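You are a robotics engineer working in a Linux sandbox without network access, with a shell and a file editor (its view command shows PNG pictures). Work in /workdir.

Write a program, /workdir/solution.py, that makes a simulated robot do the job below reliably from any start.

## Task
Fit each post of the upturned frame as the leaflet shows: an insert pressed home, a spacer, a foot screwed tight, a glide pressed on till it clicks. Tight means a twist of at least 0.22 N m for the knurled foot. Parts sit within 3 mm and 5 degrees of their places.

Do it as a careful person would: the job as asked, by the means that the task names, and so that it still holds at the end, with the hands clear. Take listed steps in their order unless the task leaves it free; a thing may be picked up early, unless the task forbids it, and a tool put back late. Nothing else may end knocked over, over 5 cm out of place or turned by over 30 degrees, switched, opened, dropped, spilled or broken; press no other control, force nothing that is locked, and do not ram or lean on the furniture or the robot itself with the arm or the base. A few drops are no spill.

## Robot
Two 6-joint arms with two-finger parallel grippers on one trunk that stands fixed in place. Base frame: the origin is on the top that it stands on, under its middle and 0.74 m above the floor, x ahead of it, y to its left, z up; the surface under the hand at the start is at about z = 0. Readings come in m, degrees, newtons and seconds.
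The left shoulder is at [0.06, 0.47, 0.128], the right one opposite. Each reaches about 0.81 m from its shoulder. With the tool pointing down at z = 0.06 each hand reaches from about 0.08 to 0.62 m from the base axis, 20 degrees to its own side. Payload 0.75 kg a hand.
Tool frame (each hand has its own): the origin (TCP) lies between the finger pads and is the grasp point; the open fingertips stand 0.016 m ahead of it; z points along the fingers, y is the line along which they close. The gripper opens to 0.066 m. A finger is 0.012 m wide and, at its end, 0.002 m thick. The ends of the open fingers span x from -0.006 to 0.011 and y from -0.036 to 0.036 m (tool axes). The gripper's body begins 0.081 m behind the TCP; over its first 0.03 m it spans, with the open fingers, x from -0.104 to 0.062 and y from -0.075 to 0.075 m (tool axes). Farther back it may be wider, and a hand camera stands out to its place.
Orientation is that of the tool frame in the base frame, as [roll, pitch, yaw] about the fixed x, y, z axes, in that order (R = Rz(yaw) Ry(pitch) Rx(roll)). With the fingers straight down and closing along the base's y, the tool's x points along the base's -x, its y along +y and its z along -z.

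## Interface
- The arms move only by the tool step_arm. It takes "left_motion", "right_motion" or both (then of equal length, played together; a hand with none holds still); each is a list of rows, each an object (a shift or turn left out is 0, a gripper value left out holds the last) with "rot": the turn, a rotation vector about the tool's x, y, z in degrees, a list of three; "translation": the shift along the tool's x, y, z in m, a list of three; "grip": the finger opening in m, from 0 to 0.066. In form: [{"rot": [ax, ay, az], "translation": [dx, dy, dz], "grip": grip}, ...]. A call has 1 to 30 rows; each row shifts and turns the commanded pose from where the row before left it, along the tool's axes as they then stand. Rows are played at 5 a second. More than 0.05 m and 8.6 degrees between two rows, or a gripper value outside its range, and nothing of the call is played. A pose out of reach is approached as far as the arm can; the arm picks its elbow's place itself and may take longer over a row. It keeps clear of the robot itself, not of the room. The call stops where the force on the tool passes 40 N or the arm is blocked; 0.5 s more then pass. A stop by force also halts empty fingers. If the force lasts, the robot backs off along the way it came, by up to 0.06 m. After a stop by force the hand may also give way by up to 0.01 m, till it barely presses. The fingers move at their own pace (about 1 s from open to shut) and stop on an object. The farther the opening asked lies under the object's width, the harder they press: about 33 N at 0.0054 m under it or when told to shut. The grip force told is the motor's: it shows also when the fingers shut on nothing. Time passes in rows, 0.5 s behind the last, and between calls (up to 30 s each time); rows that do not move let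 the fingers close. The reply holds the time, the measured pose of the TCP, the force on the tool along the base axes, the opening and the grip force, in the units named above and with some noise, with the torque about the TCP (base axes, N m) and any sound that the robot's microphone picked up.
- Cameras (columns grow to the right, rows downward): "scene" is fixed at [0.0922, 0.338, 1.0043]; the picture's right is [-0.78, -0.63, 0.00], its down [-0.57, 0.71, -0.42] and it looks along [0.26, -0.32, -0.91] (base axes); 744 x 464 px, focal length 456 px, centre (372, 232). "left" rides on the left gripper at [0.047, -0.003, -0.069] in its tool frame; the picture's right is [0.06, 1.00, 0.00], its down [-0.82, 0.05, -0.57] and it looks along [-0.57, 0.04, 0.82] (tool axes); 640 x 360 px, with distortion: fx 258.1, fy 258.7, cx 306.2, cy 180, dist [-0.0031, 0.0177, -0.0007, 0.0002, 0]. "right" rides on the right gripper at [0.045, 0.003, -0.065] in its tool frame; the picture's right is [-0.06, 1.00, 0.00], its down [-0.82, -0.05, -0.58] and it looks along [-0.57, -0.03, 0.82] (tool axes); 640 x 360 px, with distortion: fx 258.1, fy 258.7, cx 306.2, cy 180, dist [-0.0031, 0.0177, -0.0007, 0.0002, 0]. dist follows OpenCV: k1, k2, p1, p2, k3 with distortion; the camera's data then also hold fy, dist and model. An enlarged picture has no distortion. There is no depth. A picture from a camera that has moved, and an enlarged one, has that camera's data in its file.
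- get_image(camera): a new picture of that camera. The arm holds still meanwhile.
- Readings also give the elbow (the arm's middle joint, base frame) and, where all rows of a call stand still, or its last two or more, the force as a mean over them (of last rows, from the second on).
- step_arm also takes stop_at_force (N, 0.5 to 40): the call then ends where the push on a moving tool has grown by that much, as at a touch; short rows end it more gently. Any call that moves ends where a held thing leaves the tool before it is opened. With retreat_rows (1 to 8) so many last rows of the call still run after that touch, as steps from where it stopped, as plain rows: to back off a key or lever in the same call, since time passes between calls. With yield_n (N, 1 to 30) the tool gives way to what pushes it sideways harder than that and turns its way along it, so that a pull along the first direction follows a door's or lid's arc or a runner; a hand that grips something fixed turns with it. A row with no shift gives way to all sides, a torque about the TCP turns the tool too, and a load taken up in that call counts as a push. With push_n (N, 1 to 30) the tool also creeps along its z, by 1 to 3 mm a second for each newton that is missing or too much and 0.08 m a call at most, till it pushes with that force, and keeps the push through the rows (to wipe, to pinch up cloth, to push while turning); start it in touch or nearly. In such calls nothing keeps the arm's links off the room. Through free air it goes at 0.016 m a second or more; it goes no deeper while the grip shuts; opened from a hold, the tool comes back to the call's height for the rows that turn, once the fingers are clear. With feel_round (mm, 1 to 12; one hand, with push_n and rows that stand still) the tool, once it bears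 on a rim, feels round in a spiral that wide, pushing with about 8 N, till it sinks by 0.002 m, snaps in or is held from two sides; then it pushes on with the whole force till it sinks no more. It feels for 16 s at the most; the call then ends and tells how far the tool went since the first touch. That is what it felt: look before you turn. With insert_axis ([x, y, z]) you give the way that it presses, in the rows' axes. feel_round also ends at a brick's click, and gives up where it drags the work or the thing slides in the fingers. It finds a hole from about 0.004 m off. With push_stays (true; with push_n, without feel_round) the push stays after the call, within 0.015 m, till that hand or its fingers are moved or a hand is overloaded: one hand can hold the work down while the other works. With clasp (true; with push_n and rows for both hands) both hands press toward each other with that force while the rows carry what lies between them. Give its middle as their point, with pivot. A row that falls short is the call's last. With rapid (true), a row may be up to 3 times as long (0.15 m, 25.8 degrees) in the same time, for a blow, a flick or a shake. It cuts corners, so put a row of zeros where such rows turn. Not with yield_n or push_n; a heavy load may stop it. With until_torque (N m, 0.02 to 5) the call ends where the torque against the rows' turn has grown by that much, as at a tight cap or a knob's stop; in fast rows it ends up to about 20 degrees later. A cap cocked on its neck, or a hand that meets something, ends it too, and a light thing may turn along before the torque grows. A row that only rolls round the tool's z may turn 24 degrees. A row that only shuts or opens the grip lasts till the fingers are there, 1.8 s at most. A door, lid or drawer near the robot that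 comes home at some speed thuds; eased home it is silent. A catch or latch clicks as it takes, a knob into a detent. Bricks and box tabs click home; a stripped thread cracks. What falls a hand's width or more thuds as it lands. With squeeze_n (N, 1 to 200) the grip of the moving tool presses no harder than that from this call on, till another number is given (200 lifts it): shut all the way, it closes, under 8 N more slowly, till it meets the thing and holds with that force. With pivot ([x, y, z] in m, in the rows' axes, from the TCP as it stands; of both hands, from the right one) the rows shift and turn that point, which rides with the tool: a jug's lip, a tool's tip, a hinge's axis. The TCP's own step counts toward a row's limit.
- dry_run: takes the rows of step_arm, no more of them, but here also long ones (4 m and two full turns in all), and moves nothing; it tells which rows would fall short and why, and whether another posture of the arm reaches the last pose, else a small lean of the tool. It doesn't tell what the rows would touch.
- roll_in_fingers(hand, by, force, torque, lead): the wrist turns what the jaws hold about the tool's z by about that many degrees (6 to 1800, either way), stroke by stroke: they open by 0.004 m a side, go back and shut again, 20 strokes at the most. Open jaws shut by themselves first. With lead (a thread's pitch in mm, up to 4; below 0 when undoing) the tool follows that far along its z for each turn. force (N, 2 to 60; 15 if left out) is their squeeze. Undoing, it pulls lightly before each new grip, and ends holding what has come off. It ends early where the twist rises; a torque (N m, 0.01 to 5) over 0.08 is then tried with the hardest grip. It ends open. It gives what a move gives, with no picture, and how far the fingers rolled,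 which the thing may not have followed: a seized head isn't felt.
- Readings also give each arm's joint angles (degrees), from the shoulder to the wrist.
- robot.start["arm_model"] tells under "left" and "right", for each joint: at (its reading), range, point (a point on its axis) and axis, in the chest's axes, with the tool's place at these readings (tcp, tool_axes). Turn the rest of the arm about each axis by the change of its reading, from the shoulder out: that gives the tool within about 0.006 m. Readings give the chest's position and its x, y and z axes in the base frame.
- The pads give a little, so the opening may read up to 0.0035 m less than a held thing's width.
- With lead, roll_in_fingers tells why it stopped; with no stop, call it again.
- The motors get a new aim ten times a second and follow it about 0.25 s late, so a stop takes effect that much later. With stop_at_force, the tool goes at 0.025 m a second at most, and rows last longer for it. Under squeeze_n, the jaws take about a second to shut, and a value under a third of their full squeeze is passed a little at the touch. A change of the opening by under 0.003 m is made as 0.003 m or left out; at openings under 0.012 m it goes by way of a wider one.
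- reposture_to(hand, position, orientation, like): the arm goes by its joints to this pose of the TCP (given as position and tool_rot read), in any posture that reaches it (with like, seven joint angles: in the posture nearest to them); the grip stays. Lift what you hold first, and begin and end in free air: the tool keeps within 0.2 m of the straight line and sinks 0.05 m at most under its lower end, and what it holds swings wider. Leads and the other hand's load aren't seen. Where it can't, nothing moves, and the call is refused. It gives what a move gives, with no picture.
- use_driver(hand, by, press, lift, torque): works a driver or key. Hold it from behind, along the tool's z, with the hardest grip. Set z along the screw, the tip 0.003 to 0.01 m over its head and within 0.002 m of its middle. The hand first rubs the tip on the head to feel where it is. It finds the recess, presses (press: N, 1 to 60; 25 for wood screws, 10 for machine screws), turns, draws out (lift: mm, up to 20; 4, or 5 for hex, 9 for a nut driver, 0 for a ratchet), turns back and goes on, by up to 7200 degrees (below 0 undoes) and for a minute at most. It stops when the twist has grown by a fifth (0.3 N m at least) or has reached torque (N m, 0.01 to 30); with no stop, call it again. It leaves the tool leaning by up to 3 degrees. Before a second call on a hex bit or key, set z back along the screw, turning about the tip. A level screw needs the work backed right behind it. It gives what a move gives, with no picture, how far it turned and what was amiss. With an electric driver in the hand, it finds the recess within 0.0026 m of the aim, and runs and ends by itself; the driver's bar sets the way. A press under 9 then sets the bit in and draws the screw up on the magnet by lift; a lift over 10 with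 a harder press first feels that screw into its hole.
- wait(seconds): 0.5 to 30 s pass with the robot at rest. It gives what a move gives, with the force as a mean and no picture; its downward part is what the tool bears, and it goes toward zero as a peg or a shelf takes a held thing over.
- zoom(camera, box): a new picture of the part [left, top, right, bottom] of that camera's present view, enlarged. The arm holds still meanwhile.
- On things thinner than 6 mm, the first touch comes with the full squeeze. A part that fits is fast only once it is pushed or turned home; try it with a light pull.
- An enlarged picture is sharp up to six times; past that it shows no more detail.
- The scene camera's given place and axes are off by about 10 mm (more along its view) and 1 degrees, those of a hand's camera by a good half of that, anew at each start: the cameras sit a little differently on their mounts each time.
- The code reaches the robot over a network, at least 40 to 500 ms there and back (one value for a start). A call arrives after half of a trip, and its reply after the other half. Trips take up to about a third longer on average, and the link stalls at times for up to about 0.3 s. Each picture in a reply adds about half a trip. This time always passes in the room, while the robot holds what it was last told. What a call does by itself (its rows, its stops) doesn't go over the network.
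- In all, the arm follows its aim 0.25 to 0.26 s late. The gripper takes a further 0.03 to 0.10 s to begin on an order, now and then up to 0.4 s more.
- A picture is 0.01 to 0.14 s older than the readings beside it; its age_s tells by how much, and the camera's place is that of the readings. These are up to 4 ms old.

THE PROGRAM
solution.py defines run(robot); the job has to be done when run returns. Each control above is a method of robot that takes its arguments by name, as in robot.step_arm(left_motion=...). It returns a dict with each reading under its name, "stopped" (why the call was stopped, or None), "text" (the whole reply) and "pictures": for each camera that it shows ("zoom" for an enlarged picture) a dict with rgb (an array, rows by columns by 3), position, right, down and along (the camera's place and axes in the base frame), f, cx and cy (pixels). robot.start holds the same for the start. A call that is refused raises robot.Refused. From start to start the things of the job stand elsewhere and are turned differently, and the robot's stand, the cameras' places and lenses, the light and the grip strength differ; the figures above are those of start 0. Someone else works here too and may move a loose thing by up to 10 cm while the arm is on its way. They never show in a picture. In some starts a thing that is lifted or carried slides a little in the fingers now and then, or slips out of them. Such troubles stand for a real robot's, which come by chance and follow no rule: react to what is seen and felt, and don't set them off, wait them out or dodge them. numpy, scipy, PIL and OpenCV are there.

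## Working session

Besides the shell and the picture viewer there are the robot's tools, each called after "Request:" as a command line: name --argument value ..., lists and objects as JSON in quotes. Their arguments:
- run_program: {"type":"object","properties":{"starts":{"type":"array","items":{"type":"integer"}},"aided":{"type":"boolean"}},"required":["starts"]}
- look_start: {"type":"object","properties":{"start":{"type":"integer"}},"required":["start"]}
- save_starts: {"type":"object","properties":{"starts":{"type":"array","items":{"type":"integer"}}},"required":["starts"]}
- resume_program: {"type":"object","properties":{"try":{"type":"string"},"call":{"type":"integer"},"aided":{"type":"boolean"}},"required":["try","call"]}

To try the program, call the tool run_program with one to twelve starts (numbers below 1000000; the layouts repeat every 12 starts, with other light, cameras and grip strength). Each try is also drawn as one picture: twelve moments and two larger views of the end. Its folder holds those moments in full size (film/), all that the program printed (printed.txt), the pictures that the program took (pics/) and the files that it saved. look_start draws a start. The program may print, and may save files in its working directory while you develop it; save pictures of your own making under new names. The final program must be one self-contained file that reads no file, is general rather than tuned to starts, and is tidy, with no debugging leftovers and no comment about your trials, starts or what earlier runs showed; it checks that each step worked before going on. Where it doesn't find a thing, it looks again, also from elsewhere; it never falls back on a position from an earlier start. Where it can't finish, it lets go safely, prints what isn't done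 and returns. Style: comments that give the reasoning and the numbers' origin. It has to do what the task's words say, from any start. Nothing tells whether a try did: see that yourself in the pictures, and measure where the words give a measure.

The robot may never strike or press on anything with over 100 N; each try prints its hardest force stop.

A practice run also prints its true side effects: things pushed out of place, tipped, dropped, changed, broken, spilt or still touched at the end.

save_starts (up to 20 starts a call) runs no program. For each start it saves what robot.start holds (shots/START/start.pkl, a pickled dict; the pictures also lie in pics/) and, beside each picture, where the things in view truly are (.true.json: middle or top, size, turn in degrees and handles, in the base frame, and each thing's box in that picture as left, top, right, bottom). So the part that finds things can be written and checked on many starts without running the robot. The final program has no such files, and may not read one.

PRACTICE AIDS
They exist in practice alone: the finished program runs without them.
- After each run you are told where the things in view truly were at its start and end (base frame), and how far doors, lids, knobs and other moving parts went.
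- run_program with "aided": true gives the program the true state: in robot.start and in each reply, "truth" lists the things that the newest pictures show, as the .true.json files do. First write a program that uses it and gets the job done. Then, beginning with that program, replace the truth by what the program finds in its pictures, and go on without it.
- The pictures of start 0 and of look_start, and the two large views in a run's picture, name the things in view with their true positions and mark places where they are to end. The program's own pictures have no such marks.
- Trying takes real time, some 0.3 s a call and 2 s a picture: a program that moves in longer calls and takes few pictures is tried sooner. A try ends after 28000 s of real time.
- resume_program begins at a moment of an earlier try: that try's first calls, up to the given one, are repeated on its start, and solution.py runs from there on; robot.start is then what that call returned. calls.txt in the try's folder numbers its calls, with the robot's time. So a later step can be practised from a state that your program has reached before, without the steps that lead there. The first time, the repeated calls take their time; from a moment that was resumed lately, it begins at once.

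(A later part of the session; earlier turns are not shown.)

```bash
cd /workdir; cat dev/src/60_survey*
```

```text
# ---------------------------------------------------------------------------
# Maps of the table
# ---------------------------------------------------------------------------

CELL = 5 * MM
GRID = np.stack(np.meshgrid(np.arange(-0.05, 0.8, CELL), np.arange(-0.8, 0.8, CELL), indexing="ij"), -1)


def level(height, cells=GRID):
    return np.concatenate([cells, np.full(cells.shape[:-1] + (1,), height)], axis=-1)


@functools.lru_cache(maxsize=6)
def shades(view):
    """Per pixel: brightness, redness and yellowness, each as a share of the table's.

    The table's colour is taken from the picture itself, as light and colour cast differ.
    """
    brightness = view.channels[..., 0] + 5
    colour = view.channels[..., 1:] / brightness[..., None]
    wooden = ((view.hidden == 0) & (colour[..., 0] > 0.08) & (colour[..., 0] < 0.45)
              & (colour[..., 1] > 0.2) & (brightness > 50))
    maps = np.dstack([brightness, colour])
    return maps / (np.median(maps[wooden], axis=0) if wooden.any() else (150, 0.2, 0.4))


def ramp(values, zero, one):
    return np.clip((values - zero) / (one - zero), 0, 1).astype(np.float32)


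def darkness(view):
    return ramp(shades(view)[..., 0], 0.65, 0.45)


def woodenness(view):
    brightness, red, yellow = np.moveaxis(shades(view), 2, 0)
    return ramp(np.hypot(red - 1, yellow - 1), 0.7, 0.4) * ramp(brightness, 0.4, 0.55)


def whiteness(view):
    brightness, red, yellow = np.moveaxis(shades(view), 2, 0)
    return ramp(yellow, 0.7, 0.5) * ramp(red, 1.0, 0.7) * ramp(brightness, 0.9, 1.1)


TIDY = 0.02    # specks in the wood make up less than this share of a spot


def clutter(view, spot, blockers):
    """The share of the table within 35 mm of a spot that shows edges or is not of its wood."""
    offsets = np.array([(x, y, 0) for x in range(-35, 36, 2) for y in range(-35, 36, 2) if np.hypot(x, y) < 35])
    points = spot + offsets * MM
    # Points just beside a blocker would count its edges, so those are left out as well.
    asides = np.array([(8, 0, 0), (0, 8, 0), (-8, 0, 0), (0, -8, 0)]) * MM
    seen = np.all([view.shows(points + aside, blockers) for aside in asides], axis=0)
    pixels = view.project(points[seen])
    odd = (sample(woodenness(view), pixels) < 0.5) | (np.linalg.norm(sample(view.edge_field(), pixels), axis=1) > 0.15)
    return odd.mean() if seen.mean() > 0.3 else 1.0


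def likely_places(views, clues, yaws, count):
    """The poses on the table at which points of a thing look most as they should.

    Each clue is a function that rates a view's pixels from 0 to 1, points of the thing, and the
    weight of their mean rating.
    """
    layers = []
    for rating, points, weight in clues:
        rated = [(view, rating(view)) for view in views]
        for height in np.unique(points[:, 2]):
            cells = level(height)
            seen = [view.shows(cells) for view in views]
            total = sum(shown * (sample(image, view.project(cells)) - 0.5)
                        for shown, (view, image) in zip(seen, rated))
            layer = weight / len(points) * total / np.maximum(sum(seen), 1)
            layers.append((layer, points[points[:, 2] == height]))
    scores = np.zeros((len(yaws),) + GRID.shape[:2])
    for score, yaw in zip(scores, yaws):
        for layer, points in layers:
            for step in np.round(place(turn_z(yaw), points)[:, :2] / CELL).astype(int):
                score += np.roll(layer, -step, axis=(0, 1))
    scores[:, GRID[..., 1] < AREA_Y[0] + 0.15] = -np.inf
    places = []
    for _ in range(count):
        turn, row, column = np.unravel_index(scores.argmax(), scores.shape)
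        places.append(shift(*GRID[row, column]) @ turn_z(yaws[turn]))
        scores[:, np.linalg.norm(GRID - GRID[row, column], axis=-1) < 30 * MM] = -np.inf
    return places


def ring_points(half_x, half_y, height):
    """Points round a level rectangle; sizes in mm."""
    return Prism(half_x, half_y, 1, 0, 0).ring(height * MM, 25 * MM)[0]


# ---------------------------------------------------------------------------
# Finding the frame, and the arms' errors by it
# ---------------------------------------------------------------------------

# What joint offsets, the arm's base and the camera's mount may be off by, from the robot's data.
ERROR_SPREAD = np.r_[np.array([1.5, 1.5, 1.5, 2.5, 2.5, 2.5]) * DEG, np.full(3, 6 * MM),
                     np.full(3, 7 * MM), np.full(3, 0.6 * DEG)]


def sight_frame(view, guess):
    """The frame as one view shows it, if the camera is up to 7 degrees off; None if it isn't there."""
    edges = Edges(view, Thing(FRAME, guess), spacing=5)
    angles = np.arange(-7, 7.1, 0.5) * DEG
    turns = np.array(list(itertools.product(angles, angles, np.array([-3, 0, 3]) * DEG)))
    moves = np.tile(np.eye(4), (len(turns), 1, 1))
    moves[:, :3, :3] = Rotation.from_rotvec(turns).as_matrix()
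    moves = view.pose @ moves @ inverse(view.pose)
    scores, fits = edges.agreement(moves), []
    for _ in range(4):
        best = scores.argmax()
        scores[np.abs(turns - turns[best])[:, :2].max(axis=1) < 1.2 * DEG] = -np.inf
        fit = Fit([view], Thing(FRAME, moves[best] @ guess), np.r_[np.full(3, 30 * MM), np.full(3, 8 * DEG)],
                  windows=(8, 6, 4, 4, 2.5, 1.5, 1.5))
        fits.append(fit)
        if fit.quality > 0.85:
            break
    fit = max(fits, key=lambda fit: fit.quality)
    return fit if fit.quality > 0.7 and fit.seen > 0.4 else None


def find_frame(views):
    """The frame in the newest view: a black rectangle of rails and posts round an open middle."""
    posts = np.array([place(at, [0, 0, height]) for at in POST_PLACES for height in (0.05, 0.11)])
    clues = [(darkness, ring_points(125, 75, 80), 1), (darkness, ring_points(125, 75, 15), 1),
             (darkness, posts, 1), (darkness, ring_points(60, 15, 50), -0.5),
             (darkness, ring_points(190, 140, 50), -1.5)]
    for guess in likely_places(views, clues, np.arange(0, 180, 5) * DEG, 3):
        fit = sight_frame(views[-1], guess)
        if fit:
            return guess, fit
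    return None, None


def calibrate(arm, sightings, frame, frame_spread):
    """Set the arm's errors so that all its sightings show one frame, standing on the table."""
    measured = []
    for view, seen, information in sightings:
        # The model is good to about 0.3 mm and 0.1 degrees, however sharp the picture is.
        floor = np.diag(np.r_[np.full(3, 0.3 * MM), np.full(3, 0.1 * DEG)] ** 2)
        weight = np.linalg.cholesky(np.linalg.inv(np.linalg.inv(information + np.eye(6)) + floor)).T
        measured.append((view.joints, inverse(seen), weight))

    def frame_at(unknowns):
        x, y, yaw = unknowns[15:] * frame_spread * [1, 1, 5]
        return frame @ shift(x, y) @ turn_z(yaw)

    def misses(unknowns):
        errors, at = unknowns[:15] * ERROR_SPREAD, frame_at(unknowns)
        return np.concatenate([unknowns] + [
            weight @ to_vector(unseen @ inverse(arm.camera_at(joints, errors)) @ at)
            for joints, unseen, weight in measured])

    result = least_squares(misses, np.r_[arm.errors / ERROR_SPREAD, 0, 0, 0], loss="soft_l1", f_scale=2)
    arm.errors = result.x[:15] * ERROR_SPREAD
    return frame_at(result.x), np.abs(result.fun[18:]).reshape(-1, 6).max(axis=1)


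def find_leaflet(views, blockers):
    """The leaflet: a white board with bare table before and beside its foot."""
    def unless_dark(rating):
        # What is dark is the frame in front of it, and tells nothing either way.
        return lambda view: rating(view) + darkness(view) / 2

    along = range(-200, 201, 25)
    board = place(LEAFLET_LEAN, np.array([(0, y, z) for y in along for z in (15, 80)]) * MM)
    before = np.array([(-20, y, 0) for y in along]) * MM
    beside = np.array([(x, y, 0) for x in (10, 30, 50) for y in (-230, 230)]) * MM
    clues = [(unless_dark(whiteness), board, 3), (unless_dark(woodenness), before, 1),
             (unless_dark(woodenness), beside, 1)]
    for guess in likely_places(views, clues, np.arange(-30, 31, 3) * DEG, 6):
        fit = Fit(views, Thing(LEAFLET, guess), np.array([20, 30, 0.1, 0.1, 30, 60]) * MM,
                  blockers=blockers, windows=(12, 8, 5, 3, 2))
        if fit.quality > 0.5:
            return fit
    return None


def find_block(views, blockers):
    """The block: a square of paler wood than the table's, with a dark hole near each corner."""
    def pale(view):
        rating = woodenness(view) * ramp(shades(view)[..., 0], 0.85, 1.15)
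        return np.where(view.silhouette(blockers), np.float32(0.5), rating)

    def pitted(view):
        pits = cv2.morphologyEx(shades(view)[..., 0].astype(np.float32), cv2.MORPH_BLACKHAT, np.ones((15, 15)))
        return ramp(pits, 0.1, 0.4) * (view.silhouette(blockers) == 0)

    rim = ring_points(62, 62, 22)
    clues = [(pitted, np.array([place(at, BLOCK_TOP * UP) for at in BLOCK_HOLES]), 1),
             (pale, np.vstack([ring_points(55, 55, 22), ring_points(20, 20, 22)]), 2),
             (pale, ring_points(70, 70, 22), -1)]
    for guess in likely_places(views, clues, np.arange(0, 90, 4) * DEG, 6):
        top = place(guess, rim)
        best = sorted(views, key=lambda view: distance(view.pose, guess) - view.shows(top, blockers).mean())
        fit = Fit(best[:3], Thing(BLOCK, guess), spread((6, 6, 0.3), (0.1, 0.1, 4)),
                  blockers=blockers, windows=(6, 4, 2.5, 1.5))
        if fit.quality > 0.65 and fit.seen > 0.2:
            return fit
    return None


# ---------------------------------------------------------------------------
# Looking round
# ---------------------------------------------------------------------------

# The stretch of table that belongs to this job; another job is laid out to the right of it.
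AREA_X, AREA_Y = (-0.09, 0.74), (-0.42, 0.66)
AREA = level(20 * MM, np.array(list(itertools.product(np.arange(*AREA_X, 0.035), np.arange(*AREA_Y, 0.035)))))


class Survey:
    """Chooses where to look from, and keeps the views of the table."""

    def __init__(self, room):
        self.room, self.views = room, []
        # Spots that looked bare, but where setting a part down has failed.
        self.bad_spots = []
        self.random = np.random.default_rng(0)

    def viewpoints(self, arm, count):
        """Joint angles, drawn at random, for looks at the table from a safe height."""
        found = []
        while len(found) < count:
            drawn = []
            for x, y, z, azimuth, tilt in self.random.uniform(
                    (0.12, -0.4, 0.22, -np.pi, -10 * DEG), (0.55, 0.65, 0.32, np.pi, 40 * DEG), (200, 5)):
                joints = arm.joints_for(shift(x, y, z) @ tool_attitude(azimuth, tilt))
                # The hand stays out of the other one's parking place and keeps its forearm unrolled.
                if joints is not None and y * np.sign(arm.shoulder[1]) > -0.2 and abs(joints[3]) < 50 * DEG:
                    drawn.append(joints)
            found += [joints for joints, gap in zip(drawn, self.room.clearance(arm, drawn, OPEN))
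                      if gap > 30 * MM]
        return found[:count]

    def look_from(self, arm, joints):
        try:
            self.room.travel(arm, joints)
        except Trouble as trouble:
            # A view from wherever the hand has got to serves as well.
            print(f"Setback: {trouble}.")
        self.views.append(arm.look())
        return self.views[-1]

    def coverage(self, view):
        """How well a view shows each spot of the area: in full up to 0.35 m, where a spacer is 19 pixels wide."""
        ranges = np.linalg.norm(AREA - view.eye, axis=1)
        return view.shows(AREA, self.room.tall_things()) * ramp(ranges, 0.6, 0.35)

    def look_at_most_of(self, wanted, arms):
        """Take the view that shows most of what is wanted, and scale down what it has shown."""
        options = [(arm, joints) for arm in arms for joints in self.viewpoints(arm, 60)]
        view = self.look_from(*max(options, key=lambda option: wanted @ self.coverage(option[0].preview(option[1]))))
        wanted *= 1 - 0.8 * self.coverage(view)
        return view

    def frame_viewpoints(self, arm, frame):
        """Joint angles, drawn at random, from which the camera sees much of the frame."""
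        corners = place(frame, np.vstack([ring_points(140, 90, 30), ring_points(125, 75, 120)]))
        options = self.viewpoints(arm, 150)
        shown = np.array([arm.preview(joints).shows(corners).mean() * (distance(arm.camera_at(joints), frame) < 0.48)
                          for joints in options])
        return [joints for joints, share in zip(options, shown) if share >= min(0.55, 0.8 * shown.max())]

    def calibrate_on_frame(self, arm, frame, frame_spread):
        """Look at the frame from eight postures that differ as much as they can."""
        sightings, visited = [], []
        for _ in range(14):
            options = self.frame_viewpoints(arm, frame)
            visited.append(max(options, key=lambda joints: min(
                (np.linalg.norm((joints - other) * [3, 2, 2, 1.5, 2, 0.7]) for other in visited), default=0)))
            view = self.look_from(arm, visited[-1])
            fit = sight_frame(view, frame) or find_frame([view])[1]
            if fit:
                # The frame looks the same when turned half round.
                seen = fit.pose if fit.pose[:3, 0] @ frame[:3, 0] > 0 else fit.pose @ turn_z(np.pi)
                sightings.append((view, inverse(view.pose) @ seen, fit.information))
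                frame, misses = calibrate(arm, sightings, frame, frame_spread)
                if (misses < 3).sum() >= 8:
                    break
        if len(sightings) < 5:
            raise Trouble(f"the {arm.side} camera does not make out the frame")
        # With the errors known, each view is fitted again from close by, with narrower masks.
        arm.calibrated = True
        views = [arm.register(view) for view, _, _ in sightings]
        fits = [Fit([view], Thing(FRAME, frame), np.r_[np.full(3, 5 * MM), np.full(3, 2 * DEG)]) for view in views]
        frame, _ = calibrate(arm, [(view, inverse(view.pose) @ fit.pose, fit.information)
                                   for view, fit in zip(views, fits) if fit.quality > 0.6], frame, frame_spread)
        for view in self.views + [arm.first_view]:
            if view.arm is arm:
                arm.register(view)
        return frame

    def explore(self):
        """Find frame, leaflet and block, and what both arms are off by."""
        room = self.room
        left, right = room.arms
        # The frame has to be within both arms' reach, so the search starts between them.
        wanted = np.exp(-np.linalg.norm(AREA[:, :2] - (0.33, 0.1), axis=1) / 0.15)
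        for _ in range(10):
            frame, fit = find_frame([self.look_at_most_of(wanted, [left])])
            if fit:
                break
        else:
            raise Trouble("the frame was not found")
        frame = self.calibrate_on_frame(left, frame, 30 * MM)
        room.frame = Thing(FRAME, self.calibrate_on_frame(right, frame, 0.3 * MM))
        wanted = np.exp(-np.abs(AREA[:, 0] - 0.55) / 0.1)
        for _ in range(6):
            self.look_at_most_of(wanted, room.arms)
            leaflet = find_leaflet(self.views, [room.frame])
            if leaflet:
                break
        else:
            raise Trouble("the leaflet, which the hands have to keep clear of, was not found")
        self.mark_leaflet(leaflet)
        self.mark_block()

    def mark_leaflet(self, leaflet):
        """It leans back against the wall, and more of its kind may stand beyond the area."""
        room = self.room
        room.leaflet, front = [leaflet, Thing(LEAFLET_STAND, leaflet.pose)], leaflet.pose[0, 3]
        room.unexplored = [box((front + 0.22, 1), (-1, 1), 1), box((front - 0.02, 1), (-1, AREA_Y[0] + 0.03), 0.28),
                           box((0, 1), (-1, AREA_Y[0]), 0.07), None]
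        self.mark_table_edge()

    def mark_block(self):
        """Its top would pass for bare table. If there is none to be seen, the work goes on without."""
        wanted = np.exp(-np.abs(AREA[:, 1]) / 0.2)
        for _ in range(4):
            found = find_block(self.views, self.room.tall_things())
            if found:
                self.room.blocks = [found]
                return
            self.look_at_most_of(wanted, self.room.arms)

    def bare_table(self):
        """A map of where the views show the table's wood; what lies or stands there hides it."""
        cells = level(0)
        total, count = np.zeros(GRID.shape[:2]), np.zeros(GRID.shape[:2])
        for view in self.views:
            seen = view.shows(cells) & (np.linalg.norm(cells - view.eye, axis=-1) < 0.7)
            total += seen * sample(woodenness(view), view.project(cells))
            count += seen
        return total / np.maximum(count, 1)

    def mark_table_edge(self):
        """A sink stands left of the table, with its rim 0.13 m higher."""
        wooden = (self.bare_table() > 0.5)[(GRID[:, 0, 0] > 0.2) & (GRID[:, 0, 0] < 0.6)]
        edge = GRID[0, wooden.mean(axis=0) > 0.25, 1].max()
        self.room.unexplored[-1] = box((0.15, 1), (edge + 25 * MM, 1), 0.15)

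    def find_frame_again(self):
        """Where the frame stands now that it may have been moved; a new place has to be seen twice."""
        room, frame = self.room, self.room.frame.pose
        arm = next(arm for arm in room.arms if not arm.load)
        room.unexplored.append(box(*(frame[:2, 3:] + [-0.28, 0.28]), 0.17))
        try:
            for _ in range(8):
                view = self.look_from(arm, self.frame_viewpoints(arm, frame)[0])
                fit = sight_frame(view, frame) or find_frame([view])[1]
                if fit:
                    level_frame = Thing(FRAME, shift(*fit.pose[:2, 3]) @ turn_z(heading(fit.pose[:, 0])))
                    fit = Fit([view], level_frame, spread((10, 10, 1), (0.3, 0.3, 3)), windows=(12, 8, 4, 2.5, 1.5))
                if fit and fit.quality > 0.6:
                    # Of its two like ends, each post is taken to be the one nearer its old place.
                    turned = wrap(heading(fit.pose[:, 0]) - heading(frame[:, 0]), np.pi)
                    moved = distance(frame, fit.pose)
                    frame = shift(*fit.pose[:2, 3]) @ turn_z(heading(frame[:, 0]) + turned)
                    if moved < 4 * MM and abs(turned) < 2 * DEG:
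                        return frame
        finally:
            room.unexplored.pop()
        raise Trouble("the frame was not found again")

    def search(self, kind):
        """Look for a part: first where one went missing, then everywhere."""
        room, fresh = self.room, []
        wanted = np.full(len(AREA), 0.02)
        if room.lost_at is not None:
            wanted += np.exp(-np.linalg.norm(AREA[:, :2] - room.lost_at[:2], axis=1) / 0.08)
        for _ in range(16):
            fresh.append(self.look_at_most_of(wanted, room.arms))
            find_parts(room, kind, fresh[-1:], fresh, 4)
            if any(part.kind is kind for part in room.loose):
                return
        room.false_feet.clear()
        raise NotFound(f"no {kind.name} was found")

    def free_spots(self, arms):
        """Spots that the views show to be bare, those nearest to the arms first."""
        room, spots = self.room, level(0, AREA[:, :2])
        gaps = np.min([thing.gap(spots + 20 * MM * UP) for thing in room.robot + room.everything()]
                      + [np.linalg.norm(spots - spot, axis=1) for spot in self.bad_spots], axis=0)
        inside = np.abs(place(inverse(room.frame.pose), spots)[:, :2]) < (0.15, 0.1)
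        spots = spots[(gaps > 55 * MM) & ~inside.all(axis=1) & (spots[:, 0] > 0.1)]
        # An arm is at its most exact about 0.35 m from its shoulder.
        reaches = np.array([np.linalg.norm(spots[:, :2] - arm.shoulder[:2], axis=1) for arm in arms])
        strain = np.abs(reaches - 0.35).max(axis=0)
        for spot in spots[np.argsort(strain)][:120]:
            views = nearest_views(self.views, FEET, spot, room.tall_things())
            if views and np.median([clutter(view, spot, room.tall_things()) for view in views]) < TIDY:
                yield spot
```

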